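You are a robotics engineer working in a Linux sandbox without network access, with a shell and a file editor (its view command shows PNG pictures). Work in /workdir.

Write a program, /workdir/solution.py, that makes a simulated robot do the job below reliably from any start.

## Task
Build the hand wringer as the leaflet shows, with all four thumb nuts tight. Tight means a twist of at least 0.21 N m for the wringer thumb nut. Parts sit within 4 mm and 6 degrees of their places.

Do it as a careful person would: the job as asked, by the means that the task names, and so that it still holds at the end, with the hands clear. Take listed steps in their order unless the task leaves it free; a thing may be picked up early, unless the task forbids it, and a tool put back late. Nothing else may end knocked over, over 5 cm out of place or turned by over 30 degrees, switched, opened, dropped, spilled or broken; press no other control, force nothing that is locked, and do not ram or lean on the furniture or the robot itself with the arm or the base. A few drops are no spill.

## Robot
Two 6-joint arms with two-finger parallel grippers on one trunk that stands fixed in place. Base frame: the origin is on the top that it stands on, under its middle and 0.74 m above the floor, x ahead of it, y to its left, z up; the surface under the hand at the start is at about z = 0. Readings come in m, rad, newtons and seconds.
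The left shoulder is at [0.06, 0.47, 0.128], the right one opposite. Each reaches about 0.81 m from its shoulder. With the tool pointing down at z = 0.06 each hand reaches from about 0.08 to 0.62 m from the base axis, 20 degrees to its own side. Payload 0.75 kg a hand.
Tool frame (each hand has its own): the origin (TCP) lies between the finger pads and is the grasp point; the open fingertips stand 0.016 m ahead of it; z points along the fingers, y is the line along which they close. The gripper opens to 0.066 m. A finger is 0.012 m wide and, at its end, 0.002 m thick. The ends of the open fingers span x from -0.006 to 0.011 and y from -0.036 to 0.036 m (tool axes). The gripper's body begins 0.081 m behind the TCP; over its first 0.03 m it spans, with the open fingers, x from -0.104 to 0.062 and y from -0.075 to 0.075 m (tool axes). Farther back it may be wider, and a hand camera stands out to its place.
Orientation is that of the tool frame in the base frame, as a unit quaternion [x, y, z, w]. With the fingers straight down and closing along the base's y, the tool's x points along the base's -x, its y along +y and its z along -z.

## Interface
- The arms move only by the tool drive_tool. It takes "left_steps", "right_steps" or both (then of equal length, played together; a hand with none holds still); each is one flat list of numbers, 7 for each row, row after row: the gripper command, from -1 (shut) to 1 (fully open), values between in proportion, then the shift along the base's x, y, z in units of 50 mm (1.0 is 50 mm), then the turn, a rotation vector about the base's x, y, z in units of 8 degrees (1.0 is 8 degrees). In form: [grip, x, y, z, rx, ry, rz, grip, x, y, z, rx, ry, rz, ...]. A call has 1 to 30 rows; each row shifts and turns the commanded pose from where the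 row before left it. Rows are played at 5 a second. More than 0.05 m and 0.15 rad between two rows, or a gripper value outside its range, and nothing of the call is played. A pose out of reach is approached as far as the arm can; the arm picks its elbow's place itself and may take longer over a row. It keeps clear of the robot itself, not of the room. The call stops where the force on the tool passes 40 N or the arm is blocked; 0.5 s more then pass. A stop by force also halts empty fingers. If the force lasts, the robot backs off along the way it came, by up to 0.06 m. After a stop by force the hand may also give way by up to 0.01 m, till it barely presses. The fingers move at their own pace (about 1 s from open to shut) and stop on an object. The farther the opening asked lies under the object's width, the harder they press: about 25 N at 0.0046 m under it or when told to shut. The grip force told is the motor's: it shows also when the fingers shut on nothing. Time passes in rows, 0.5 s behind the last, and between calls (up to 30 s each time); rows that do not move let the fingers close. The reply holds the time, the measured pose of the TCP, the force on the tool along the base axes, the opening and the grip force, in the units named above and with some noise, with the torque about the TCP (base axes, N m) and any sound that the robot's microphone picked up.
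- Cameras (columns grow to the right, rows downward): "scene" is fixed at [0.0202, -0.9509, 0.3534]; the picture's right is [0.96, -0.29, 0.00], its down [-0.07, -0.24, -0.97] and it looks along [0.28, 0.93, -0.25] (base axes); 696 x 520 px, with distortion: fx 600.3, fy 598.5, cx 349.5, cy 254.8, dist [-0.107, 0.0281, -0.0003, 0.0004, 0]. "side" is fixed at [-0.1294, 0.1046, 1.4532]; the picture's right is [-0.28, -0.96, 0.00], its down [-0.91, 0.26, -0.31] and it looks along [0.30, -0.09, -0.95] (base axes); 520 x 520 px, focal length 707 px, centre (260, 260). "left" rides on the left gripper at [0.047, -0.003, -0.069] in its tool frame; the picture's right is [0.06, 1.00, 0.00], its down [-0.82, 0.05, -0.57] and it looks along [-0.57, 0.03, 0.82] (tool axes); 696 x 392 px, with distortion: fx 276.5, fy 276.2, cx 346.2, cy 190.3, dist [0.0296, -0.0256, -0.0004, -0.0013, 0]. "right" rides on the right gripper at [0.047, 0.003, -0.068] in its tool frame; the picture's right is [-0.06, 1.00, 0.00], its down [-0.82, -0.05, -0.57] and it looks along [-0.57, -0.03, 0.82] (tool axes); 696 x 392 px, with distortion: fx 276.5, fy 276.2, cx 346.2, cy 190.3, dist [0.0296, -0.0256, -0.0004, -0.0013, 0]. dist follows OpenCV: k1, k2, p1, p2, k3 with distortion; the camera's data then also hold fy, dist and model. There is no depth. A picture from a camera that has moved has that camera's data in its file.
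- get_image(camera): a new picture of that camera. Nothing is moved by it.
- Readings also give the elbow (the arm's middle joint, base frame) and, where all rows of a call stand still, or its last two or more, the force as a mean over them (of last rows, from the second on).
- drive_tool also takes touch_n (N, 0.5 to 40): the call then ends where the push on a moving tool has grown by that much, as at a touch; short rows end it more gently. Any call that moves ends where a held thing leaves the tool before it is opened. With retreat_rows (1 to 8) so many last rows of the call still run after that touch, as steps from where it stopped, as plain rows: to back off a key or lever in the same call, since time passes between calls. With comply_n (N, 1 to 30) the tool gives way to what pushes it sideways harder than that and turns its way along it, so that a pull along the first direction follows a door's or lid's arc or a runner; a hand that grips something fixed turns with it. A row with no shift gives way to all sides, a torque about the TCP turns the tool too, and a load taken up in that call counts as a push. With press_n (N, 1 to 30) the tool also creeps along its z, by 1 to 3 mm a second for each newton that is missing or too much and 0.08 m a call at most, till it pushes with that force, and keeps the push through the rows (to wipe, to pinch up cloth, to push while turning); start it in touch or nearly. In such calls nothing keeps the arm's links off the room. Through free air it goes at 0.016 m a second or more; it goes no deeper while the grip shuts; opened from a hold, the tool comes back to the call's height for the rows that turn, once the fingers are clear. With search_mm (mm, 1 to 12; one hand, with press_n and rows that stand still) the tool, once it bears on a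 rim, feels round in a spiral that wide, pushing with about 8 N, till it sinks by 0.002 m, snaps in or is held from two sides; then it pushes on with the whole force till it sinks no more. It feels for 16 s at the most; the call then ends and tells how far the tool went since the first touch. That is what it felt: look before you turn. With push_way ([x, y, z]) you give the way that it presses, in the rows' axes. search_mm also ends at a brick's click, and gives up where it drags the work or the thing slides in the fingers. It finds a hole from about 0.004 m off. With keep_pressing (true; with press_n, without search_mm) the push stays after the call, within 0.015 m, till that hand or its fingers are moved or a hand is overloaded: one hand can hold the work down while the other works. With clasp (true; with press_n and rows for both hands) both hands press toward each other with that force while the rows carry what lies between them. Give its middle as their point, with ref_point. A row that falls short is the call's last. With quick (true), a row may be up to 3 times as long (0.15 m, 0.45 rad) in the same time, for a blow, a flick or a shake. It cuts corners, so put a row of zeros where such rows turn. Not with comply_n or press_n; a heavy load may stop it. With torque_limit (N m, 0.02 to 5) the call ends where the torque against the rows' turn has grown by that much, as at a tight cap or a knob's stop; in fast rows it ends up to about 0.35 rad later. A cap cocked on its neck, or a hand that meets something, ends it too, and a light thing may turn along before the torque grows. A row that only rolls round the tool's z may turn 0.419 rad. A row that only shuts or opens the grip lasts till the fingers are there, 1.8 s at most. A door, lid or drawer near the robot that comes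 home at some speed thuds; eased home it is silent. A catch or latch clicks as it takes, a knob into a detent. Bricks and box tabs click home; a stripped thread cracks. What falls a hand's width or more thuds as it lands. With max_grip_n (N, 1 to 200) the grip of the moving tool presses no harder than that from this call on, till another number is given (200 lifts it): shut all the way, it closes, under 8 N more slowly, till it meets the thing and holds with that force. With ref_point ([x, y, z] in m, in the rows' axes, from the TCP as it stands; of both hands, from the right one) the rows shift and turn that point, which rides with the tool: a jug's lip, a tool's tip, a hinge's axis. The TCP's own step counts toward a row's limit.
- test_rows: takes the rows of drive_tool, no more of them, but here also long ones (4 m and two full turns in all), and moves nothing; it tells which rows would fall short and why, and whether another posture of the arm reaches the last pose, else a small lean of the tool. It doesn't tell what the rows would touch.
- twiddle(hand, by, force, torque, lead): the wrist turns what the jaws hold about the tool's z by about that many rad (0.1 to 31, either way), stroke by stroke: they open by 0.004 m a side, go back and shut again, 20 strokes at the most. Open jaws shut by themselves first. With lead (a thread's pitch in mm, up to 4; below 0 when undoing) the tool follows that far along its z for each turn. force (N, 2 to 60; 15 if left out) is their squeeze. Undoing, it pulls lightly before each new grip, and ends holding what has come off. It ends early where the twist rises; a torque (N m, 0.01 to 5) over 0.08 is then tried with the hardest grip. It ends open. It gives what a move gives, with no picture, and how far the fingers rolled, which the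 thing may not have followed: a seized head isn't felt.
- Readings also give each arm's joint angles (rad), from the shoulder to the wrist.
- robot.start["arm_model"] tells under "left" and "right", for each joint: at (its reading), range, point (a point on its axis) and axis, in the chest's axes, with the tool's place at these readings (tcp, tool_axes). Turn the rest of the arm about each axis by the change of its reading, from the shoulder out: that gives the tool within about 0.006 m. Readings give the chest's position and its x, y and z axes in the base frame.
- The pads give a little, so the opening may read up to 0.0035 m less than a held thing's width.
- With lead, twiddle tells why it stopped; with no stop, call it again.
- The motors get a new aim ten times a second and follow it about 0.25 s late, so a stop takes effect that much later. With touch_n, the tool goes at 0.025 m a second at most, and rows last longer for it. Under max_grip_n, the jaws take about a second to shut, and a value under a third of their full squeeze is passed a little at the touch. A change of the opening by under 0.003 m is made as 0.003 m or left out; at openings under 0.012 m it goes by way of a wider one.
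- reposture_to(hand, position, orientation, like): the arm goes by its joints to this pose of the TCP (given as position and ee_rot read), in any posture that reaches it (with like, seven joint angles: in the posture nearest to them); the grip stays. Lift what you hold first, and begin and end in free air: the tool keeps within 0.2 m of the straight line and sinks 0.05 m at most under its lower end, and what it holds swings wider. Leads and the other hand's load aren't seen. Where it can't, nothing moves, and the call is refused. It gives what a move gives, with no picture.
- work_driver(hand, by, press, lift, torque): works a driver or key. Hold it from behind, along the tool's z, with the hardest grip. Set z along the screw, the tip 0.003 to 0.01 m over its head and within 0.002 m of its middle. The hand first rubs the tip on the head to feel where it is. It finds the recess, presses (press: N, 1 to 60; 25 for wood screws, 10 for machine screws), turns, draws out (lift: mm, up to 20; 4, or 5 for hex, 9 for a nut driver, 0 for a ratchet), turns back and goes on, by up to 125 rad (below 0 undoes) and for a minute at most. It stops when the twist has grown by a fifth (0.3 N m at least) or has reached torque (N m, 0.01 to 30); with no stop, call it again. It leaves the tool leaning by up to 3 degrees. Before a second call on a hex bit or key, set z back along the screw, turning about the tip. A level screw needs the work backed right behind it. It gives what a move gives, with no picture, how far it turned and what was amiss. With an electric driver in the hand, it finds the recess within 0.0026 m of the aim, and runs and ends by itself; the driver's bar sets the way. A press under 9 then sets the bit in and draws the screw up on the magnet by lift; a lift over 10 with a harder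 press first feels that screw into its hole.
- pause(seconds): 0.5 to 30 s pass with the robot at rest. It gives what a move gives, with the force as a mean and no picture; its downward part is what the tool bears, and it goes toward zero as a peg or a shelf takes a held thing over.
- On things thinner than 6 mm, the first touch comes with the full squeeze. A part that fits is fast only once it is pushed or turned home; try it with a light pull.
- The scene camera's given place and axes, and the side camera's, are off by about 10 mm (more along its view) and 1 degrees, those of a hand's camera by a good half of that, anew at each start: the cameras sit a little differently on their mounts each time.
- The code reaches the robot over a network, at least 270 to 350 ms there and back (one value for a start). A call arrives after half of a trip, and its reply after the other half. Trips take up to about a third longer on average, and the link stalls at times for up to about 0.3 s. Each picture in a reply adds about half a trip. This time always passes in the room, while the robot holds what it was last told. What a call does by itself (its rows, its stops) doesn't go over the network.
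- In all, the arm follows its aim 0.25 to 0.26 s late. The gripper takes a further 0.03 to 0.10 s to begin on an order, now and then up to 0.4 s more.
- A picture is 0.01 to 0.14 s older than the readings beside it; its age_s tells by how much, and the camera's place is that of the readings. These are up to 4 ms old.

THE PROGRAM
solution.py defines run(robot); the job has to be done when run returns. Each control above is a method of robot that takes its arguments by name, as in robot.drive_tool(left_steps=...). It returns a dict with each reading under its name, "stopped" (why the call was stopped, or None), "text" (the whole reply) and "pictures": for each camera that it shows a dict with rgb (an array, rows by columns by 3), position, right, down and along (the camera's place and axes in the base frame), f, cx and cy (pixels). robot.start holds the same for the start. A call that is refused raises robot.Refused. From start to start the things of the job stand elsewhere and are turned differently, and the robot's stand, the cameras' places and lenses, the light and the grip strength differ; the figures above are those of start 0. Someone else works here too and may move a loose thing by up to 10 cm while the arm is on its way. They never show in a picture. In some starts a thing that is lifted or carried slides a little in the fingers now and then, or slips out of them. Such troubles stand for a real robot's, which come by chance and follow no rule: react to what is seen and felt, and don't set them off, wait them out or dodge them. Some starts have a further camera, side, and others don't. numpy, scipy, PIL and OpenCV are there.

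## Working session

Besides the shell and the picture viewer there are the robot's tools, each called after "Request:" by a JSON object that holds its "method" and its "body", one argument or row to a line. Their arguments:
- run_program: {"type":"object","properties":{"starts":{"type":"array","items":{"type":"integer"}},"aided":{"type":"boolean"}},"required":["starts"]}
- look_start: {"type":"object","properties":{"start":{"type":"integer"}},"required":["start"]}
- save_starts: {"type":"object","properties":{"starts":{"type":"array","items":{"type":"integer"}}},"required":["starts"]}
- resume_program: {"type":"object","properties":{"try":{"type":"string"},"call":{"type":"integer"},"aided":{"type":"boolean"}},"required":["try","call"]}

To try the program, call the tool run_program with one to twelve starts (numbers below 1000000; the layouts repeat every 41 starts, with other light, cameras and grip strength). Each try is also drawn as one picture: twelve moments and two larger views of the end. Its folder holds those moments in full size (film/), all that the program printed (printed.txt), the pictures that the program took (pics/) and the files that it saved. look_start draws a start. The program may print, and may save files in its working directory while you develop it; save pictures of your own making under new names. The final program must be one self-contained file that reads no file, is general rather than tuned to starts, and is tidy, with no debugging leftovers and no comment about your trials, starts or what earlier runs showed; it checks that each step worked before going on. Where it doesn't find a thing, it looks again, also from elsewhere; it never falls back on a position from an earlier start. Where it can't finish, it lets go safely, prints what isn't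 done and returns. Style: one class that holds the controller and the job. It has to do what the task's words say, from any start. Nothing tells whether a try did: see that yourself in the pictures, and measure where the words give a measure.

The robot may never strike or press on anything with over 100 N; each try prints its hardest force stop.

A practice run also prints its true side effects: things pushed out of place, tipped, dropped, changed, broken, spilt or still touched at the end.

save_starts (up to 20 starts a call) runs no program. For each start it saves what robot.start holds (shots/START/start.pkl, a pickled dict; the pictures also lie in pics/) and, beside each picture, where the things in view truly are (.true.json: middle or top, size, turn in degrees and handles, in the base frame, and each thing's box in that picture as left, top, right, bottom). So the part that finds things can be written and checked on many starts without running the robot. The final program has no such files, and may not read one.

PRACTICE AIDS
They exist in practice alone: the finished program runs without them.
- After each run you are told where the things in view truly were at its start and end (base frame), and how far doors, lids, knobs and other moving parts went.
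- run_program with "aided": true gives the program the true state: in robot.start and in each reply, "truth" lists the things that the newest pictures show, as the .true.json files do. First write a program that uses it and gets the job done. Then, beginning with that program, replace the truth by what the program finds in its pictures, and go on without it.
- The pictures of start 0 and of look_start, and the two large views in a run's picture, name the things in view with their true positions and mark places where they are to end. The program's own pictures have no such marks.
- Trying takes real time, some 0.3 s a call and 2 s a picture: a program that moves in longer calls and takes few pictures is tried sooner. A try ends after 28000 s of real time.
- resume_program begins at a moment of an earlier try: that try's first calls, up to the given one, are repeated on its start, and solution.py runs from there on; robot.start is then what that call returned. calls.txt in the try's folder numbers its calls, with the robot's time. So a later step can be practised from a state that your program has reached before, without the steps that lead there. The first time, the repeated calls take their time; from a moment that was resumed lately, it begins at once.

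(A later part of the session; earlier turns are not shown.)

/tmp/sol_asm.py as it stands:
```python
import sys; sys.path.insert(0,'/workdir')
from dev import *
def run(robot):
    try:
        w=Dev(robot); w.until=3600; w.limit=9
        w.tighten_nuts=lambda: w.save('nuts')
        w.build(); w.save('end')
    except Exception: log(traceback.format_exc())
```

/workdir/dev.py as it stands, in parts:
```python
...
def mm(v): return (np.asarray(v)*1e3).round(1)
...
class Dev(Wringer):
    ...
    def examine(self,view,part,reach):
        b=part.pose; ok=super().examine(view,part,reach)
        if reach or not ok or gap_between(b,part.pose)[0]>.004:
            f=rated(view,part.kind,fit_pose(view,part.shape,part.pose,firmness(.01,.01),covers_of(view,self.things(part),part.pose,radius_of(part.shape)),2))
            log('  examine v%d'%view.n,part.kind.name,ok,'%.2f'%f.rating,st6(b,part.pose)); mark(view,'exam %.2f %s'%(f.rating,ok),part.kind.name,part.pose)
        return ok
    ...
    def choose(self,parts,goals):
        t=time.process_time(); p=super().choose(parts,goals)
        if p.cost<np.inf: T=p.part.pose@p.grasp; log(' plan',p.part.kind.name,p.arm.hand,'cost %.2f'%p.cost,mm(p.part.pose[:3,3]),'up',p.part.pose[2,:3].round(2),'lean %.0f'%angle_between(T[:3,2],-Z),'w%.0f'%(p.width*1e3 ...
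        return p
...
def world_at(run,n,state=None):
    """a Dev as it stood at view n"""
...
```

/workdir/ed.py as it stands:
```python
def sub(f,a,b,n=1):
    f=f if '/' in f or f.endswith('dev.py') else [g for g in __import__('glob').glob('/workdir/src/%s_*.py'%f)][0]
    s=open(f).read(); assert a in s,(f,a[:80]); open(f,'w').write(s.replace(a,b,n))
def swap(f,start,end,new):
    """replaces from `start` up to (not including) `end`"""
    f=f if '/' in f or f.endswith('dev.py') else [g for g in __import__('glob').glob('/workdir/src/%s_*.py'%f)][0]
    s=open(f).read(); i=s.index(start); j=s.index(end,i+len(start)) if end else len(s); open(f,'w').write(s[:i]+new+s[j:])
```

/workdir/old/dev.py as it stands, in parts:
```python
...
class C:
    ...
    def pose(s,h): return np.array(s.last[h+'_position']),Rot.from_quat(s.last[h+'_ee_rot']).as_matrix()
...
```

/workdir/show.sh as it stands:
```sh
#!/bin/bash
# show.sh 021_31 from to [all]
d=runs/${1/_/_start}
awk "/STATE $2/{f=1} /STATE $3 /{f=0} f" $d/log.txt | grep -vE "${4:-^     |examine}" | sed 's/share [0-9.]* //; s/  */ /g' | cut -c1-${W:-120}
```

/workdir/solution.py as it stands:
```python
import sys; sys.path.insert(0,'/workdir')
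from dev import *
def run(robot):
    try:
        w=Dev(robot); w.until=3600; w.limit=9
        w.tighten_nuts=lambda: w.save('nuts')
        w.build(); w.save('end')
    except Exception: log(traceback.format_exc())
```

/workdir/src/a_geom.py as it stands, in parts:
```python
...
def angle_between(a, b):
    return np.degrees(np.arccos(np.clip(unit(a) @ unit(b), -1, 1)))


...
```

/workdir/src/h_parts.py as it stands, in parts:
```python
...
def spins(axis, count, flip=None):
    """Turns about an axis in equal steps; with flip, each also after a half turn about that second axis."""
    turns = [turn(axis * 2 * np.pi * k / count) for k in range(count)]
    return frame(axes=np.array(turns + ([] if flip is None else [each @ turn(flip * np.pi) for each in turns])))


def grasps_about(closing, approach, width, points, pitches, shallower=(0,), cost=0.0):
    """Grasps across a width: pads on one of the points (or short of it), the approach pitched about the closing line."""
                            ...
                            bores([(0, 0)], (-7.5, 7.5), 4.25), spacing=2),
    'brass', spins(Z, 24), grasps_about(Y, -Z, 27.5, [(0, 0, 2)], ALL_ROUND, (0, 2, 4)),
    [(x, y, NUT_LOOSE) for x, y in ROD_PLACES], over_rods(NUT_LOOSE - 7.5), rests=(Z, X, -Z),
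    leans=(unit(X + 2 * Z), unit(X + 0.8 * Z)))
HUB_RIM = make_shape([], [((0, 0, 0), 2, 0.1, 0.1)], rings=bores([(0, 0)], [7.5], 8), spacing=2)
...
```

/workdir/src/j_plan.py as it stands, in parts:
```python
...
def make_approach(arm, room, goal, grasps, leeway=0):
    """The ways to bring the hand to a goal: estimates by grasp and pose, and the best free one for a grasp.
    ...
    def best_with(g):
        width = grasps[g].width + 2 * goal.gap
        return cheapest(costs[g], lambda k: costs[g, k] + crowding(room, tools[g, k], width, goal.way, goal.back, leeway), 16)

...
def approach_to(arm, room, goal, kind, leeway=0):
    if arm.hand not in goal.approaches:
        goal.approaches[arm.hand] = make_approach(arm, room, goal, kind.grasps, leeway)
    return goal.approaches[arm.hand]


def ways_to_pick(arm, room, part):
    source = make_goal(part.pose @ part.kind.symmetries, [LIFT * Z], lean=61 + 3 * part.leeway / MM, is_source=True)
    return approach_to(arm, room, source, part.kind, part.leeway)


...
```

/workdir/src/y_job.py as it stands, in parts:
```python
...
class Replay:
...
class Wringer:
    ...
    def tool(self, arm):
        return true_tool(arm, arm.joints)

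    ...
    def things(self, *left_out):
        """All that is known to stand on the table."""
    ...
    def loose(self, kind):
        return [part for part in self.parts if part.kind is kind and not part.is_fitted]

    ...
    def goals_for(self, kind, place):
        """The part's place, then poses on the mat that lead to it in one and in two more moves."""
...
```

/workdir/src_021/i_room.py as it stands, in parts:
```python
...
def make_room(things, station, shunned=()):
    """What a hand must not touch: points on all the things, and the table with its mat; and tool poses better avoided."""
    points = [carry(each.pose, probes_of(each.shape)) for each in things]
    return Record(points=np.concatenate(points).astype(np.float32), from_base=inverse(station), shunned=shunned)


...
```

```bash
cd /workdir && cat src/k_find.py && cat src/d_arm.py src/e_fingers.py
```

```text
# ---------------------------------------------------------------- finding things in pictures

SURE, DOUBTFUL = 0.64, 0.5


def tints_of(rgb):
    """Redness, yellowness and lightness, as logarithms."""
    red, green, blue = np.moveaxis(np.log(rgb + 6), -1, 0)
    return np.stack([red - green, green - blue, green], -1)


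def mat_tints(views, station):
    grid = carry(station, [(x, y, 0) for x in np.arange(-0.22, 0.09, 0.01) for y in np.arange(-0.4, 0.4, 0.01)])
    seen = [(view, project(view, grid)) for view in views]
    return np.median(np.concatenate([tints_of(sample(view.rgb, pixels[falls_on(view.usable, pixels)]))
                                     for view, pixels in seen]), axis=0)


def likeness_of(view, colour):
    """How much each pixel looks like one of the parts' colours, judged against the mat as this camera shows it."""
    if not hasattr(view, 'colours'):
        red, yellow, light = np.moveaxis(tints_of(view.rgb) - view.arm.mat.astype(np.float32), -1, 0)
        scarlet, brass = ramp(red - 0.3 * yellow, 0.3, 0.5), ramp(yellow - red, 0.16, 0.34)
        shade = cv2.blur(np.dstack([light * view.usable, view.usable]), (int(view.focal[0] * 0.4),) * 2)
        bright = ramp(light - shade[..., 0] / (shade[..., 1] + 1e-3), 0.03, 0.25)
        brown = ramp(red - 0.6 * yellow, 0.05, 0.11) * (1 - scarlet)
        glaring = ramp(view.rgb[..., 0], 222, 238) * ramp(red, -0.04, 0)
        view.colours = {'red': scarlet, 'brown': brown, 'green': ramp(-red, 0.15, 0.3),
                        'brass': np.maximum(brass, ramp(view.rgb[..., 1], 238, 250)) * ramp(red, -0.3, -0.15),
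                        'tan': np.maximum(ramp(red, 0.04, 0.11), glaring) * (1 - scarlet) * (1 - brass) * (1 - 0.8 * brown),
                        'cream': bright * ramp(-red, -0.09, -0.04) * ramp(red, -0.2, -0.13),
                        'white': ramp(-yellow, 0.02, 0.08) * ramp(light, -0.9, -0.3)}
        view.colours['cream and red'] = np.maximum(view.colours['cream'], scarlet)
    return view.colours[colour] * view.usable


def search_station(view, pose, reach):
    likeness = likeness_of(view, 'green')
    for slide, yaws in ((reach, (-10, -5, 0, 5, 10)), (0.02, (-2, 0, 2))):
        pose, score = max((match_shape(view, STATION, frame(pose[:3, 3], yawed(yaw) @ pose[:3, :3]), likeness, slide)
                           for yaw in yaws), key=lambda each: each[1])
    return pose, score


def fit_station(view, pose, covers=()):
    """The best of several fits, since the base's many parallel edges can catch a single one."""
    belief, scatter = firmness(20, 4), np.random.default_rng(0).normal(0, [4 * MM] * 3 + [0.02] * 3, (6, 6))
    best = max((fit_pose(view, STATION, pose, belief, covers, reach) for reach in (5, 16)), key=lambda fit: fit.support)
    for step in scatter:
        best = max(best, fit_pose(view, STATION, nudged(best.pose, step), belief, covers, 8), key=lambda fit: fit.support)
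    return best


def fit_standing(view, shape, pose, covers):
    """The fit of a shape that has slid about on the mat, from many starts round a pose and round the best match of colour."""
    steps = [np.r_[x, y, 0, 0, 0, np.radians(yaw)] for x, y, yaw in product(*[np.arange(-6, 7) * 4 * MM] * 2, np.arange(-9, 10, 1.5))]
    starts = [start for rough in (pose, search_station(view, pose, 0.1)[0])
              for start in likeliest(view, shape, np.array([nudged(rough, step) for step in steps]), rough, covers, 3)]
    return max((fit_pose(view, shape, start, firmness((6, 6, 1.5), (0.25, 0.25, 2)), covers, 8) for start in starts),
               key=lambda fit: fit.support)


def grounded(station, shape, pose):
    """The pose raised or lowered till the shape rests on the table, the mat (not on its very edge) or the rollers' cradles."""
    x, y, z = carry(inverse(station) @ pose, probes_of(shape)).T
    floor = np.where(np.min([x - MAT.low[0], MAT.high[0] - x, MAT.high[1] - abs(y)], axis=0) > 3.5 * MM, 0, -MAT_TOP)
    floor[(abs(abs(x + 0.14) - 0.04) < 0.015) & (abs(abs(y - 0.29) - 0.096) < 0.003)] = CRADLE_SEAT
    return shifted(pose, Z * (floor - z).max())


def covers_of(view, things, pose, radius):
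    """Those things that may hide something of this size at this pose."""
    def spread(centre, size):
        return np.degrees(np.arcsin(min(1, size / np.linalg.norm(centre - eye))))

    eye, found = view.pose[:3, 3], []
    for each in things:
        centre, size = carry(each.pose, (each.shape.low + each.shape.high) / 2), radius_of(each.shape)
        if angle_between(centre - eye, pose[:3, 3] - eye) < spread(centre, size) + spread(pose[:3, 3], radius):
            found.append(each)
    return found


def is_overturned(view, kind, pose):
    """Whether a near view shows the rim of a nut's hub on the face that is taken for the plain one."""
    eye = carry(inverse(pose), view.pose[:3, 3])
    return (kind is NUT and np.linalg.norm(eye) < 0.17 and angle_between(eye, Z) < 55
            and fit_pose(view, HUB_RIM, pose, firmness((1, 1, 2), 1), reach=3.5).support > 0.48)


def rated(view, kind, fit):
    """The fit with a rating of how well edges and colour bear it out."""
    def likeness_within(shape, colour):
        inner = (silhouette(view, shape, fit.pose) > 0) & view.usable
        outer = (cv2.dilate(inner.view(np.uint8), np.ones((7, 7))) > inner) & view.usable
        return [likeness_of(view, colour)[area].sum() / max(area.sum(), 20) for area in (inner, outer)]

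    within, around = likeness_within(kind.shape, kind.colour)
    marked = min(within, likeness_within(*kind.mark)[0]) if kind.mark else within
    fit.rating = (fit.support + 0.15 * (within - around)) * min(1, 2.5 * marked) * min(1, 0.45 + fit.share)
    return fit


def fit_lying(view, kind, station, pose, covers, reach=6):
    """Fits a part that rests on the ground; it counts as level unless a slight slant fits clearly better."""
    for width in (reach, 3.5):
        fit = fit_pose(view, kind.shape, pose, firmness((15, 15, 1.5), (12, 12, 20)), covers, width,
                       grounded(station, kind.shape, pose))
        pose = fit.pose
    ups = kind.rest_ups @ pose[:3, :3].T
    up = ups[ups[:, 2].argmax()]
    if angle_between(up, Z) < 10:
        pose = grounded(station, kind.shape, frame(pose[:3, 3], swing(up, Z) @ pose[:3, :3]))
        level = fit_pose(view, kind.shape, pose, firmness((15, 15, 1), (0.15, 0.15, 20)), covers, 5)
        fit = level if level.support > fit.support - 0.06 else fit
    return rated(view, kind, fit)


def search_part(view, kind, station, spot, reach, things):
    """The best fit of a kind of part within reach of a spot, however it lies.

    Beside the mat, where the wood has the colour of some parts, the edges alone get a second go."""
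    def matches(picture, poses, slide, trust):
        likeness = trust * likeness_of(picture, kind.colour)
        found = [match_shape(picture, kind.shape, grounded(station, kind.shape, pose), likeness, slide) for pose in poses]
        return [pose for pose, _ in sorted(found, key=lambda each: -each[1])]

    radius, rough, fits = radius_of(kind.shape), view, []
    while radius * rough.focal[0] > 45 * np.linalg.norm(spot - view.pose[:3, 3]):
        rough = halved(rough)
    covers, place = covers_of(view, things, frame(spot), radius + reach), carry(inverse(station), spot)
    is_well_on_mat = np.all((place > MAT.low + radius)[:2] & (place < MAT.high - radius)[:2])
    for trust in (1, 0):
        for pose in matches(rough, frame(spot, kind.attitudes), reach, trust)[:4]:
            pose = matches(view, [frame(pose[:3, 3], yawed(yaw) @ pose[:3, :3]) for yaw in (-5, 0, 5)], 0.008, trust)[0]
            fits.append(fit_lying(view, kind, station, pose, covers))
        best = max(fits, key=lambda fit: fit.rating)
        if best.rating > SURE or is_well_on_mat:
            break
    return best


def rating_in_all(views, kind, station, pose, things):
    """The mean rating of a pose over the views that show the most of it, from nearest by."""
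    def shown(view):
        return visible_edges(view, kind.shape, pose).share ** 2 / np.linalg.norm(view.pose[:3, 3] - pose[:3, 3])

    views = sorted(views, key=shown)[-3:]
    fits = [fit_lying(view, kind, station, pose, covers_of(view, things, pose, radius_of(kind.shape)), 4) for view in views]
    return np.average([fit.rating for fit in fits], weights=[(shown(view) * fit.share) ** 2 + 1e-9 for view, fit in zip(views, fits)])


def hunting_ground(view, kind, station, things, near):
    """Where a view shows the table, free of known things, and how much each spot there hints at a kind of part."""
    small = halved(view)
    ground = point_at_height(small, np.dstack(np.indices(small.usable.shape)[::-1]), 0.02)
    x, y, _ = np.moveaxis(carry(inverse(station), ground), -1, 0)
    distance = np.linalg.norm(ground - view.pose[:3, 3], axis=-1)
    free = small.usable & (x > -0.36) & (x < 0.25) & (abs(y) < 0.58) & (distance < 0.42)
    for each in things:
        free &= cv2.dilate(silhouette(small, each.shape, each.pose), np.ones((5, 5))) == 0
    field = cv2.pyrDown(edge_field(view)) * free[..., None]
    layers = np.dstack([field, np.linalg.norm(field, axis=-1), likeness_of(small, kind.colour) * free])
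    size = int(min(radius_of(kind.shape), 0.07) * small.focal[0] / view.pose[2, 3]) | 1
    layers = cv2.blur(cv2.blur(layers, (size, size)), (size, size))
    varied = np.maximum(layers[..., 2] - 0.85 * np.linalg.norm(layers[..., :2], axis=-1), 0)
    favour = 1 - distance + (0 if near is None else 2 * np.exp(-np.sum((ground - near)[..., :2] ** 2, axis=-1) / 0.05 ** 2))
    return Record(view=view, ground=ground, hints=layers[..., 3] * np.sqrt(varied) * favour * free)


def hunt(views, kind, station, things, count, near=None):
    """Fits of up to so many parts of a kind that the views show besides the known things."""
    grounds, fits = [hunting_ground(view, kind, station, things, near) for view in views], []
    radius = radius_of(kind.shape)
    for attempt in range(2 * count + len(views) + 2):
        best = max(grounds, key=lambda each: each.hints.max())
        if best.hints.max() < 0.04 or sum(fit.rating > SURE for fit in fits) >= count:
            break
        spot = best.ground.reshape(-1, 3)[best.hints.argmax()]
        if attempt < 2 and near is not None and np.linalg.norm(spot - near) < radius:
            fit = search_part(best.view, kind, station, near, 0.02, things)
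        else:
            fit = search_part(best.view, kind, station, spot, 0.7 * radius + 0.005, things)
        best.hints *= np.linalg.norm(best.ground - spot, axis=-1) > 0.7 * min(radius, 0.06)
        if fit.rating > DOUBTFUL:
            fit.rating = rating_in_all(views, kind, station, fit.pose, things)
        if fit.rating > DOUBTFUL:
            rivals = [each for each in fits if overlap(kind.shape, fit.pose, each.pose)]
            if all(fit.rating > each.rating for each in rivals):
                fits = [each for each in fits if all(each is not rival for rival in rivals)] + [fit]
            for each in grounds if fit.rating > SURE else [best]:
                each.hints *= cv2.dilate(silhouette(halved(each.view), kind.shape, fit.pose), np.ones((5, 5))) == 0
    return sorted(fits, key=lambda fit: -fit.rating)[:count]


def overlap(shape, pose, other):
    return np.mean(distance_to(shape, carry(inverse(other) @ pose, probes_of(shape))) < 1 * MM) > 0.1


def aligned(kind, pose, reference):
    """Of the poses that look the same, the one nearest to a reference."""
    variants = pose @ kind.symmetries
    pose = variants[np.einsum('nij,ij->n', variants[:, :3, :3], reference[:3, :3]).argmax()]
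    if kind.spin is None:
        return pose
    return frame(pose[:3, 3], swing(reference[:3, :3] @ kind.spin, pose[:3, :3] @ kind.spin) @ reference[:3, :3])


def flattening(view, point, share):
    """A view that shows what lies at a point flattened by a share between the fingers, which close across the picture."""
    scale = 1 - share * np.array([1, -0.15])
    return Record(**{**vars(view), 'focal': view.focal * scale, 'centre': view.centre + (1 - scale) * (project(view, point) - view.centre)})


def fit_held(view, kind, tool, held, covers):
    """Fits a part in the fingers. The farther it would have slid or swung on the pads, the better it has to fit."""
    radius, pads, believed = radius_of(kind.shape), carry(tool, PAD), tool @ held
    view = flattening(view, believed[:3, 3], kind.squash)
    swings = np.linspace(-0.45, 0.45, 2 * int(max(0.45 * radius / (2 * MM), 4)) + 1)
    steps = np.arange(-5, 6) * 2 * MM
    slides = np.array(list(product([0] if kind.ledge else steps, [0], steps))) @ tool[:3, :3].T
    swung = np.array([frame(pads, turn(tool[:3, 1] * angle)) @ shifted(believed, -pads) for angle in swings])
    starts = likeliest(view, kind.shape, shifted(swung[:, None], slides).reshape(-1, 4, 4), believed, covers, 3)
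    near, wide = (firmness((0.1 if kind.ledge else slide, 0.7, slide), np.array([1.5, swing, 1.5]) * min(1, 0.04 / radius), tool[:3, :3])
                  for slide, swing in ((0.5, 1.5), (2.5, 6)))
    fits = [fit_pose(view, kind.shape, believed, near, covers, 5)]
    fits += [fit_pose(view, kind.shape, start, wide, covers, 8) for start in (believed, *starts)]

    def merit(fit):
        slid, swung = gap_between(believed, fit.pose)
        return fit.support - 0.05 * (fit is not fits[0]) - 6 * slid - 0.002 * swung

    return max(fits, key=merit)
# ---------------------------------------------------------------- arm kinematics

ELBOW_ROOM = 0.115


def make_arm(start, hand):
    """An arm's measures, from the model that the robot gives: waist, shoulder, elbow and a three-joint wrist."""
    model = start['arm_model'][hand]
    mirror = model['axis'][0][2]
    signs = np.array([mirror, 1, 1, mirror, 1, mirror])
    points, at = np.array(model['point']), signs * np.array(model['at'])[MOVING_JOINTS]
    upper = points[3] - points[1]
    outward = np.cos(at[0]) * upper[0] + np.sin(at[0]) * upper[1]
    return Record(hand=hand, side=1 if hand == 'left' else -1, signs=signs, bias=np.zeros(3),
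                  limits=np.array(model['range'])[MOVING_JOINTS],
                  shoulder=points[1] + start['chest position'], bend=np.arctan2(outward, upper[2]) - at[1],
                  upper=np.linalg.norm(upper), fore=np.linalg.norm(points[5] - points[3]),
                  last=np.linalg.norm(np.array(model['tcp']) - points[5]))


def spun(axis, angles):
    """Rotations about the y (1) or z (2) axis, for any array of angles."""
    matrix = np.zeros(np.shape(angles) + (3, 3))
    matrix[..., axis, axis] = 1
    matrix[..., axis - 2, axis - 2] = matrix[..., axis - 1, axis - 1] = np.cos(angles)
    matrix[..., axis - 1, axis - 2], matrix[..., axis - 2, axis - 1] = np.sin(angles), -np.sin(angles)
    return matrix


def linkage(arm, joints):
    """Elbow, wrist, joint axes and tool pose for one or many sets of joint angles."""
    q = np.moveaxis(np.asarray(joints, float), -1, 0)
    waist = spun(2, q[0])
    fore = waist @ spun(1, q[1] + q[2])
    rolled = fore @ spun(2, q[3])
    axes = rolled @ spun(1, q[4]) @ spun(2, q[5])
    elbow = arm.shoulder + arm.upper * (waist @ spun(1, q[1] + arm.bend))[..., 2]
    wrist = elbow + arm.fore * fore[..., 2]
    hinges = np.stack([waist[..., 2], waist[..., 1], waist[..., 1], fore[..., 2], rolled[..., 1], axes[..., 2]], -2)
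    return Record(elbow=elbow, wrist=wrist, hinges=hinges, tool=frame(wrist + arm.last * axes[..., 2], axes))


def joints_for(arm, poses):
    """Joint angles for one or many tool poses, elbow up, and by how much (rad) they stay within the arm's range."""
    reach = poses[..., :3, 3] - arm.last * poses[..., :3, 2] - arm.shoulder
    span = np.linalg.norm(reach, axis=-1)
    cosine = (span ** 2 - arm.upper ** 2 - arm.fore ** 2) / (2 * arm.upper * arm.fore)
    fold = np.arccos(np.clip(cosine, -1, 1))
    waist = np.arctan2(reach[..., 1], reach[..., 0])
    lean = np.arccos(reach[..., 2] / span) - np.arctan2(arm.fore * np.sin(fold), arm.upper + arm.fore * np.cos(fold))
    rest = np.swapaxes(spun(2, waist) @ spun(1, lean + fold), -1, -2) @ poses[..., :3, :3]
    joints = np.stack([waist, lean - arm.bend, fold + arm.bend, np.arctan2(rest[..., 1, 2], rest[..., 0, 2]),
                       np.arccos(np.clip(rest[..., 2, 2], -1, 1)), np.arctan2(rest[..., 2, 1], -rest[..., 2, 0])], -1)
    spare = np.minimum(joints - arm.limits[:, 0], arm.limits[:, 1] - joints).min(-1)
    elbow_out = arm.side * arm.upper * np.sin(lean) * np.sin(waist)
    return joints, np.min([spare, fold - 0.42 - np.maximum(cosine - 1, 0), joints[..., 4] - 0.25, 2.2 - abs(joints[..., 3]),
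                           6 * (ELBOW_ROOM - elbow_out), 2 * (lean + 0.8)], axis=0)


def gravity_torques(arm, joints, load=0.0):
    """Roughly what gravity asks of each joint (N m), with a load (kg) at the fingers."""
    links = linkage(arm, joints)
    tip = links.tool[..., :3, 3]
    pivots = np.stack([links.elbow * 0 + arm.shoulder] * 2 + [links.elbow] + [links.wrist] * 3, -2)
    masses = (((arm.shoulder + links.elbow) / 2, 0.8, 2), ((links.elbow + links.wrist) / 2, 0.6, 3),
              (0.55 * links.wrist + 0.45 * tip, 0.8, 6), (tip, load, 6))
    return sum(mass * (np.arange(6) < borne) * (np.cross(centre[..., None, :] - pivots, -9.81 * Z) * links.hinges).sum(-1)
               for centre, mass, borne in masses)


# ---------------------------------------------------------------- the fingers in the hand's own camera

FINGER_OUTLINE = np.array([(16.2, 18.0, -20), (9.7, 0, 16), (-0.7, 0, 16), (-13.6, 3.5, -20)]) * MM


def finger_outlines(width):
    return [(FINGER_OUTLINE + Y * width / 2) * (1, side, 1) for side in (-1, 1)]


def mask_fingers(view, tool, width):
    mask = np.zeros(view.framed.shape, np.uint8)
    for outline in finger_outlines(width):
        outer, near, far, inner = project(view, carry(tool, outline))
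        outer, inner = near + 900 * unit(outer - near), far + 900 * unit(inner - far)
        cv2.fillPoly(mask, [np.round([outer, near, far, inner, outer + inner - far]).astype(np.int32)], 1)
    view.usable = view.framed & (cv2.dilate(mask, np.ones((7, 7))) == 0)
    view.mount, view.width = inverse(tool) @ view.pose, width


def find_camera_mount(views, stated, width):
    """Where the camera truly sits on the tool, from the fingers' outline in the mean of several pictures."""
    view = Record(**{**vars(views[0]), 'pose': stated, 'usable': views[0].framed,
                     'rgb': sum(each.rgb for each in views) / len(views)})
    points, along = [], []
    for side, outline in zip((-1, 1), finger_outlines(width)):
        for start, end, count in zip(outline, outline[1:], (16, 8, 16)):
            points.append(start + (end - start) * np.linspace(0.1, 0.9, count)[:, None])
            along.append(np.tile(unit(end - start) * side, (count, 1)))
    fingers = Record(points=np.concatenate(points), along=np.concatenate(along), boxes=[], cylinders=[], mouths=[], spacing=2 * MM)
    edges = visible_edges(view, fingers, frame())
    shade = np.log(cv2.GaussianBlur(view.rgb.sum(2), (0, 0), 1.5) + 20)
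    best = (-1, None)
    for depth in range(-30, 31, 2):
        shifts = np.array([(a, b, depth) for a in range(-16, 17) for b in range(-18, 19)]) * MM @ stated[:3, :3].T
        pixels = project(view, edges.points + shifts[:, None])
        steps = sample(shade, pixels + 3 * edges.normals) - sample(shade, pixels - 3 * edges.normals)
        scores = abs(np.clip(steps, -1, 1).mean(1))
        best = max(best, (scores.max(), tuple(shifts[scores.argmax()])))
    fit = fit_pose(view, fingers, frame(best[1]), firmness(10, 0.3), believed=frame())
    return inverse(fit.pose) @ stated
```

```bash
cd /workdir && cat > /tmp/n1.py <<'E'
import sys; sys.path.insert(0,'/workdir')
from dev import *
w,A,v=world_at('021_2',183)
for p in w.loose(NUT): print(mm(p.pose[:3,3]),p.pose[2,:3].round(2))
p=min(w.loose(NUT),key=lambda p:np.linalg.norm(p.pose[:3,3]-v.tool[:3,3]))
print(w.examine(v,p,0.02),mm(p.pose[:3,3]),p.pose[2,:3].round(2))
room=w.room()
goals=list(w.goals_for(NUT,NUT.places[3]))
for g in goals: print(len(g.poses),np.unique(g.poses[:,2,2].round(1),return_counts=True))
G=NUT.grasps
def desc(g):
    z=g.pose[:3,2]; return 'pitch %.0f'%np.degrees(np.arctan2(z[0],-z[2])),'side %d'%g.pose[1,1],'c%.1f'%g.cost
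for arm in w.arms:
    pick=ways_to_pick(arm,room,p)
    ok=[k for k in range(len(G)) if pick.best_with(k)[0]<np.inf]
    print(arm.hand,'pick',[(desc(G[k]),round(pick.best_with(k)[0],1)) for k in ok if G[k].pose[1,1]>0])
    for i,g in enumerate(goals):
        pl=approach_to(arm,room,g,NUT)
        ok=[k for k in range(len(G)) if pl.costs[k].min()<np.inf]
        print(arm.hand,i,'place',sorted({desc(G[k])[0]+desc(G[k])[2] for k in ok}))
E
python /tmp/n1.py; rm -f log.txt fits.pkl
```

```text
[348.1 -90.7  16.5] [-0.  0.  1.]
True [348.5 -88.8  17.4] [-0.  0. -1.]
24 (array([1.]), array([24]))
1464 (array([0., 1.]), array([1344,  120]))
1560 (array([0., 1.]), array([1440,  120]))
1560 (array([0., 1.]), array([1440,  120]))
left pick []
left 0 place ['pitch -30c0.0', 'pitch -30c0.2', 'pitch -30c0.4', 'pitch -38c0.0', 'pitch -38c0.2', 'pitch -38c0.4', 'pitch -45c0.0', 'pitch -45c0.2', 'pitch -45c0.4', 'pitch 30c0.0', 'pitch 30c0.2', 'pitch 30c0.4', 'pitch 38c0.0', 'pitch 38c0.2', 'pitch 38c0.4', 'pitch 45c0.0', 'pitch 45c0.2', 'pitch 45c0.4']
left 1 place ['pitch -105c0.0', 'pitch -105c0.2', 'pitch -105c0.4', 'pitch -120c0.0', 'pitch -120c0.2', 'pitch -120c0.4', 'pitch -135c0.0', 'pitch -135c0.2', 'pitch -135c0.4', 'pitch -150c0.0', 'pitch -150c0.2', 'pitch -150c0.4', 'pitch -15c0.0', 'pitch -15c0.2', 'pitch -15c0.4', 'pitch -23c0.2', 'pitch -23c0.4', 'pitch -30c0.0', 'pitch -30c0.2', 'pitch -30c0.4', 'pitch -38c0.0', 'pitch -38c0.2', 'pitch -38c0.4', 'pitch -45c0.0', 'pitch -45c0.2', 'pitch -45c0.4', 'pitch -60c0.0', 'pitch -60c0.2', 'pitch -60c0.4', 'pitch -75c0.0', 'pitch -75c0.2', 'pitch -75c0.4', 'pitch -7c0.0', 'pitch -7c0.2', 'pitch -7c0.4', 'pitch -90c0.0', 'pitch -90c0.2', 'pitch -90c0.4', 'pitch 0c0.0', 'pitch 0c0.2', 'pitch 0c0.4', 'pitch 105c0.0', 'pitch 105c0.2',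 'pitch 105c0.4', 'pitch 120c0.0', 'pitch 120c0.2', 'pitch 120c0.4', 'pitch 135c0.0', 'pitch 135c0.2', 'pitch 135c0.4', 'pitch 150c0.0', 'pitch 150c0.2', 'pitch 150c0.4', 'pitch 15c0.0', 'pitch 15c0.2', 'pitch 15c0.4', 'pitch 23c0.2', 'pitch 23c0.4', 'pitch 30c0.0', 'pitch 30c0.2', 'pitch 30c0.4', 'pitch 38c0.0', 'pitch 38c0.2', 'pitch 38c0.4', 'pitch 45c0.0', 'pitch 45c0.2', 'pitch 45c0.4', 'pitch 60c0.0', 'pitch 60c0.2', 'pitch 60c0.4', 'pitch 75c0.0', 'pitch 75c0.2', 'pitch 75c0.4', 'pitch 7c0.0', 'pitch 7c0.2', 'pitch 7c0.4', 'pitch 90c0.0', 'pitch 90c0.2', 'pitch 90c0.4']
left 2 place ['pitch -105c0.0', 'pitch -105c0.2', 'pitch -105c0.4', 'pitch -120c0.0', 'pitch -120c0.2', 'pitch -120c0.4', 'pitch -135c0.0', 'pitch -135c0.2', 'pitch -135c0.4', 'pitch -150c0.0', 'pitch -150c0.2', 'pitch -150c0.4', 'pitch -15c0.0', 'pitch -15c0.2', 'pitch -15c0.4', 'pitch -23c0.2', 'pitch -23c0.4', 'pitch -30c0.0', 'pitch -30c0.2', 'pitch -30c0.4', 'pitch -38c0.0', 'pitch -38c0.2', 'pitch -38c0.4', 'pitch -45c0.0', 'pitch -45c0.2', 'pitch -45c0.4', 'pitch -60c0.0', 'pitch -60c0.2', 'pitch -60c0.4', 'pitch -75c0.0', 'pitch -75c0.2', 'pitch -75c0.4', 'pitch -7c0.0', 'pitch -7c0.2', 'pitch -7c0.4', 'pitch -90c0.0', 'pitch -90c0.2', 'pitch -90c0.4', 'pitch 0c0.0', 'pitch 0c0.2', 'pitch 0c0.4', 'pitch 105c0.0', 'pitch 105c0.2', 'pitch 105c0.4', 'pitch 120c0.0', 'pitch 120c0.2', 'pitch 120c0.4', 'pitch 135c0.0', 'pitch 135c0.2', 'pitch 135c0.4', 'pitch 150c0.0', 'pitch 150c0.2', 'pitch 150c0.4', 'pitch 15c0.0', 'pitch 15c0.2', 'pitch 15c0.4', 'pitch 23c0.2', 'pitch 23c0.4', 'pitch 30c0.0', 'pitch 30c0.2', 'pitch 30c0.4', 'pitch 38c0.0', 'pitch 38c0.2', 'pitch 38c0.4', 'pitch 45c0.0', 'pitch 45c0.2', 'pitch 45c0.4', 'pitch 60c0.0', 'pitch 60c0.2', 'pitch 60c0.4', 'pitch 75c0.0', 'pitch 75c0.2',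 'pitch 75c0.4', 'pitch 7c0.0', 'pitch 7c0.2', 'pitch 7c0.4', 'pitch 90c0.0', 'pitch 90c0.2', 'pitch 90c0.4']
left 3 place ['pitch -105c0.0', 'pitch -105c0.2', 'pitch -105c0.4', 'pitch -120c0.0', 'pitch -120c0.2', 'pitch -120c0.4', 'pitch -135c0.0', 'pitch -135c0.2', 'pitch -135c0.4', 'pitch -150c0.0', 'pitch -150c0.2', 'pitch -150c0.4', 'pitch -15c0.0', 'pitch -15c0.2', 'pitch -15c0.4', 'pitch -23c0.2', 'pitch -23c0.4', 'pitch -30c0.0', 'pitch -30c0.2', 'pitch -30c0.4', 'pitch -38c0.0', 'pitch -38c0.2', 'pitch -38c0.4', 'pitch -45c0.0', 'pitch -45c0.2', 'pitch -45c0.4', 'pitch -60c0.0', 'pitch -60c0.2', 'pitch -60c0.4', 'pitch -75c0.0', 'pitch -75c0.2', 'pitch -75c0.4', 'pitch -7c0.0', 'pitch -7c0.2', 'pitch -7c0.4', 'pitch -90c0.0', 'pitch -90c0.2', 'pitch -90c0.4', 'pitch 0c0.0', 'pitch 0c0.2', 'pitch 0c0.4', 'pitch 105c0.0', 'pitch 105c0.2', 'pitch 105c0.4', 'pitch 120c0.0', 'pitch 120c0.2', 'pitch 120c0.4', 'pitch 135c0.0', 'pitch 135c0.2', 'pitch 135c0.4', 'pitch 150c0.0', 'pitch 150c0.2', 'pitch 150c0.4', 'pitch 15c0.0', 'pitch 15c0.2', 'pitch 15c0.4', 'pitch 23c0.2', 'pitch 23c0.4', 'pitch 30c0.0', 'pitch 30c0.2', 'pitch 30c0.4', 'pitch 38c0.0', 'pitch 38c0.2', 'pitch 38c0.4', 'pitch 45c0.0', 'pitch 45c0.2', 'pitch 45c0.4', 'pitch 60c0.0', 'pitch 60c0.2', 'pitch 60c0.4', 'pitch 75c0.0', 'pitch 75c0.2', 'pitch 75c0.4', 'pitch 7c0.0', 'pitch 7c0.2', 'pitch 7c0.4', 'pitch 90c0.0', 'pitch 90c0.2', 'pitch 90c0.4']
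right pick [(('pitch -165', 'side 1', 'c0.4'), np.float64(1.1)), (('pitch -180', 'side 1', 'c0.2'), np.float64(1.8)), (('pitch -180', 'side 1', 'c0.4'), np.float64(1.3)), (('pitch 165', 'side 1', 'c0.4'), np.float64(0.6))]
right 0 place ['pitch -15c0.0', 'pitch -15c0.2', 'pitch -15c0.4', 'pitch -23c0.0', 'pitch -23c0.2', 'pitch -23c0.4', 'pitch -30c0.0', 'pitch -30c0.2', 'pitch -30c0.4', 'pitch -38c0.0', 'pitch -38c0.2', 'pitch -38c0.4', 'pitch -45c0.0', 'pitch -45c0.2', 'pitch -45c0.4', 'pitch -7c0.0', 'pitch -7c0.2', 'pitch -7c0.4', 'pitch 15c0.0', 'pitch 15c0.2', 'pitch 15c0.4', 'pitch 23c0.0', 'pitch 23c0.2', 'pitch 23c0.4', 'pitch 30c0.0', 'pitch 30c0.2', 'pitch 30c0.4', 'pitch 38c0.0', 'pitch 38c0.2', 'pitch 38c0.4', 'pitch 45c0.0', 'pitch 45c0.2', 'pitch 45c0.4', 'pitch 7c0.0', 'pitch 7c0.2', 'pitch 7c0.4']
right 1 place ['pitch -105c0.0', 'pitch -105c0.2', 'pitch -105c0.4', 'pitch -120c0.0', 'pitch -120c0.2', 'pitch -120c0.4', 'pitch -135c0.0', 'pitch -135c0.2', 'pitch -135c0.4', 'pitch -150c0.0', 'pitch -150c0.2', 'pitch -150c0.4', 'pitch -15c0.0', 'pitch -15c0.2', 'pitch -15c0.4', 'pitch -23c0.2', 'pitch -23c0.4', 'pitch -30c0.0', 'pitch -30c0.2', 'pitch -30c0.4', 'pitch -38c0.0', 'pitch -38c0.2', 'pitch -38c0.4', 'pitch -45c0.0', 'pitch -45c0.2', 'pitch -45c0.4', 'pitch -60c0.0', 'pitch -60c0.2', 'pitch -60c0.4', 'pitch -75c0.0', 'pitch -75c0.2', 'pitch -75c0.4', 'pitch -7c0.0', 'pitch -7c0.2', 'pitch -7c0.4', 'pitch -90c0.0', 'pitch -90c0.2', 'pitch -90c0.4', 'pitch 0c0.0', 'pitch 0c0.2', 'pitch 0c0.4', 'pitch 105c0.0', 'pitch 105c0.2', 'pitch 105c0.4', 'pitch 120c0.0', 'pitch 120c0.2', 'pitch 120c0.4', 'pitch 135c0.0', 'pitch 135c0.2', 'pitch 135c0.4', 'pitch 150c0.0', 'pitch 150c0.2', 'pitch 150c0.4', 'pitch 15c0.0', 'pitch 15c0.2', 'pitch 15c0.4', 'pitch 23c0.2',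 'pitch 23c0.4', 'pitch 30c0.0', 'pitch 30c0.2', 'pitch 30c0.4', 'pitch 38c0.0', 'pitch 38c0.2', 'pitch 38c0.4', 'pitch 45c0.0', 'pitch 45c0.2', 'pitch 45c0.4', 'pitch 60c0.0', 'pitch 60c0.2', 'pitch 60c0.4', 'pitch 75c0.0', 'pitch 75c0.2', 'pitch 75c0.4', 'pitch 7c0.0', 'pitch 7c0.2', 'pitch 7c0.4', 'pitch 90c0.0', 'pitch 90c0.2', 'pitch 90c0.4']
right 2 place ['pitch -105c0.0', 'pitch -105c0.2', 'pitch -105c0.4', 'pitch -120c0.0', 'pitch -120c0.2', 'pitch -120c0.4', 'pitch -135c0.0', 'pitch -135c0.2', 'pitch -135c0.4', 'pitch -150c0.0', 'pitch -150c0.2', 'pitch -150c0.4', 'pitch -15c0.0', 'pitch -15c0.2', 'pitch -15c0.4', 'pitch -23c0.2', 'pitch -23c0.4', 'pitch -30c0.0', 'pitch -30c0.2', 'pitch -30c0.4', 'pitch -38c0.0', 'pitch -38c0.2', 'pitch -38c0.4', 'pitch -45c0.0', 'pitch -45c0.2', 'pitch -45c0.4', 'pitch -60c0.0', 'pitch -60c0.2', 'pitch -60c0.4', 'pitch -75c0.0', 'pitch -75c0.2', 'pitch -75c0.4', 'pitch -7c0.0', 'pitch -7c0.2', 'pitch -7c0.4', 'pitch -90c0.0', 'pitch -90c0.2', 'pitch -90c0.4', 'pitch 0c0.0', 'pitch 0c0.2', 'pitch 0c0.4', 'pitch 105c0.0', 'pitch 105c0.2', 'pitch 105c0.4', 'pitch 120c0.0', 'pitch 120c0.2', 'pitch 120c0.4', 'pitch 135c0.0', 'pitch 135c0.2', 'pitch 135c0.4', 'pitch 150c0.0', 'pitch 150c0.2', 'pitch 150c0.4', 'pitch 15c0.0', 'pitch 15c0.2', 'pitch 15c0.4', 'pitch 23c0.2', 'pitch 23c0.4', 'pitch 30c0.0', 'pitch 30c0.2', 'pitch 30c0.4', 'pitch 38c0.0', 'pitch 38c0.2', 'pitch 38c0.4', 'pitch 45c0.0', 'pitch 45c0.2', 'pitch 45c0.4', 'pitch 60c0.0', 'pitch 60c0.2', 'pitch 60c0.4', 'pitch 75c0.0', 'pitch 75c0.2', 'pitch 75c0.4', 'pitch 7c0.0', 'pitch 7c0.2', 'pitch 7c0.4', 'pitch 90c0.0', 'pitch 90c0.2', 'pitch 90c0.4']
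right 3 place ['pitch -105c0.0', 'pitch -105c0.2', 'pitch -105c0.4', 'pitch -120c0.0', 'pitch -120c0.2', 'pitch -120c0.4', 'pitch -135c0.0', 'pitch -135c0.2', 'pitch -135c0.4', 'pitch -150c0.0', 'pitch -150c0.2', 'pitch -150c0.4', 'pitch -15c0.0', 'pitch -15c0.2', 'pitch -15c0.4', 'pitch -23c0.2', 'pitch -23c0.4', 'pitch -30c0.0', 'pitch -30c0.2', 'pitch -30c0.4', 'pitch -38c0.0', 'pitch -38c0.2', 'pitch -38c0.4', 'pitch -45c0.0', 'pitch -45c0.2', 'pitch -45c0.4', 'pitch -60c0.0', 'pitch -60c0.2', 'pitch -60c0.4', 'pitch -75c0.0', 'pitch -75c0.2', 'pitch -75c0.4', 'pitch -7c0.0', 'pitch -7c0.2', 'pitch -7c0.4', 'pitch -90c0.0', 'pitch -90c0.2', 'pitch -90c0.4', 'pitch 0c0.0', 'pitch 0c0.2', 'pitch 0c0.4', 'pitch 105c0.0', 'pitch 105c0.2', 'pitch 105c0.4', 'pitch 120c0.0', 'pitch 120c0.2', 'pitch 120c0.4', 'pitch 135c0.0', 'pitch 135c0.2', 'pitch 135c0.4', 'pitch 150c0.0', 'pitch 150c0.2', 'pitch 150c0.4', 'pitch 15c0.0', 'pitch 15c0.2', 'pitch 15c0.4', 'pitch 23c0.2', 'pitch 23c0.4', 'pitch 30c0.0', 'pitch 30c0.2', 'pitch 30c0.4', 'pitch 38c0.0', 'pitch 38c0.2', 'pitch 38c0.4', 'pitch 45c0.0', 'pitch 45c0.2', 'pitch 45c0.4', 'pitch 60c0.0', 'pitch 60c0.2', 'pitch 60c0.4', 'pitch 75c0.0', 'pitch 75c0.2', 'pitch 75c0.4', 'pitch 7c0.0', 'pitch 7c0.2', 'pitch 7c0.4', 'pitch 90c0.0', 'pitch 90c0.2', 'pitch 90c0.4']
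```

```bash
cd /workdir && python - <<'E'
from ed import *
sub('h',"""    'brass', spins(Z, 24), grasps_about(Y, -Z, 27.5, [(0, 0, 2)], ALL_ROUND, (0, 2, 4)),
""","""    'brass', spins(Z, 24), grasps_about(Y, -Z, 27.5, [(0, 0, 2)], ALL_ROUND, (0, 2, 4))
    + grasps_about(Y, -Z, 27.5, [(0, 0, 2)], (142.5, 150, -150, -142.5), (5.7, 7)),
""")
E
cat > /tmp/n1.py <<'E'
import sys; sys.path.insert(0,'/workdir')
from dev import *
w,A,v=world_at('021_2',183)
p=min(w.loose(NUT),key=lambda p:np.linalg.norm(p.pose[:3,3]-v.tool[:3,3]))
print(w.examine(v,p,0.02),mm(p.pose[:3,3]),p.pose[2,:3].round(2))
for it in range(4):
    goals=Replay(w.goals_for(NUT,NUT.places[3]))
    t=time.process_time()
    plan=w.choose([p],goals)
    print('cost',plan.cost,plan.arm.hand if plan.cost<99 else None,time.process_time()-t)
    if plan.cost==np.inf: break
    T=p.pose@plan.grasp; print(' pick lean',angle_between(T[:3,2],-Z))
    room=w.room(); best=(np.inf,)
    for moves,goal in enumerate(goals):
        cost,index=make_approach(plan.arm,make_room(w.things(p),w.station),goal,[Record(pose=plan.grasp,width=plan.width)],2.5*MM).best_with(0)
        best=min(best,(cost+RELAY_COST*moves,moves,index))
    g=list(goals)[best[1]]; p.pose=g.poses[best[2]]
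    print(' put',best,mm(p.pose[:3,3]),p.pose[2,:3].round(2),'lean',angle_between((p.pose@plan.grasp)[:3,2],-Z))
    if best[1]==0: break
E
python /tmp/n1.py; rm -f log.txt fits.pkl; ./show.sh 018_5 thumb3 spin 'err|view|crept' | head -50
```

```text
True [348.5 -88.8  17.4] [-0.  0. -1.]
cost 8.288971872622788 right 4.423976846
 pick lean 37.50364027899013
 put (np.float64(6.812448354869371), 1, np.int64(862)) [ 241.6 -129.7   22.4] [0.87 0.5  0.  ] lean 52.50000000017794
cost 5.096388440950184 right 1.3803544600000004
 pick lean 15.000000000337641
 put (np.float64(4.922250311584396), 1, np.int64(1438)) [ 241.6 -219.7   22.4] [0.87 0.5  0.  ] lean 15.000000000337687
cost 2.359179089753328 right 0.10015415300000008
 pick lean 45.00000000002459
 put (np.float64(1.5776328747708093), 0, np.int64(15)) [403.7 -48.1 171. ] [0. 0. 1.] lean 45.00000000011461
STATE thumb3 call 490 t 1146 cpu 115
 SETBACK no hand can get at a thumb nut
NOTE makeroom thumb nut
 r open 66.0 -> w66.0 f0.2
 examine v138 thumb nut True 0.85 [ 0.6 -0.5 0. ] [-0. -0. 0.]
 plan thumb nut right cost 9.65 [ 357.7 -283. 16.7] up [ 0. 0. -1.] lean 30 w28 cpu 2.8
 examine v139 thumb nut True 0.86 [-0.6 0.4 -0.2] [ 0. 0. -0.]
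 r open 0.0 -> w26.8 f33.3
 grip v140r 0.77 [ 0.2 -0.1 -0.5] [-0.3 -0.2 -0.2] T[ 0.3 1.2 -0.4] t180
 relay to [ 233.8 -180.7 22.4] up [0.97 0.26 0. ] lean 60
 grip v141r 0.64 [ 0.2 -0.1 -0.2] [0.2 0.2 0.1] T[-1.9 1.1 -0.7] t90
 r open 35.8 -> w36.0 f0.0
 examine v142 thumb nut True 0.81 [-1.1 -1.2 1.4] [ 0. 0.3 -1.6]
 plan thumb nut right cost 2.33 [ 231.6 -180.9 23.8] up [ 0.97 0.25 -0. ] lean 45 w28 cpu 0.1
 examine v143 thumb nut True 0.85 [-0.7 0.6 -1.2] [-0. -0. 2.2]
 r open 0.0 -> w26.8 f32.9
 grip v144r 0.81 [-0.6 -0.1 -0.4] [-0.4 0.3 0.4] T[-0.2 0.2 -0.2] t90
 grip v145r 0.77 [-0. -0.1 0. ] [ 0.2 -0.3 -0.2] T[-2.1 0.6 -0.1] t1
 aim v145 [-0.5 -0.6 0.1] [ 0. -0. -0.] lean 45 off [ 1. 30. 20.2]
 entry [-0.8 0.4 -0.8] [ 0.4 0.1 -0.2]
 FEEL [0.4 2.6 9.7] [ 0.6 -1.1 1. ] -> [ 1.7 0.5 -0.1] [-0.1 -0.2 0.4]
 grip v146r 0.83 [0. 0.1 0.1] [ 0.1 -0. -0.1] T[-1.8 0.7 0.4] t1
 entered True [ 1.2 0.5 -0.3] [-0.2 -0.3 0.4] calls 3
 grip v147r 0.79 [-0.1 -0. 0.1] [ 0. 0.9 -0. ] T[-2.1 1.3 0.3] t0
 lowered True [ 1.5 0.9 -0.4] [-0. 0.3 0.5]
 r open 35.4 -> w35.2 f0.1
 inplace v148 True 0.74 [-0.2 -0.3 0.2] [-0.2 0.6 0. ] T[-1. 1.6 0. ] t0
STATE nuts call 534 t 1248 cpu 125
STATE end call 536 t 1255 cpu 125
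```

```bash
cd /workdir && cp -r src src_023 && cp /tmp/sol_asm.py solution.py
```

```text
(no output)
```

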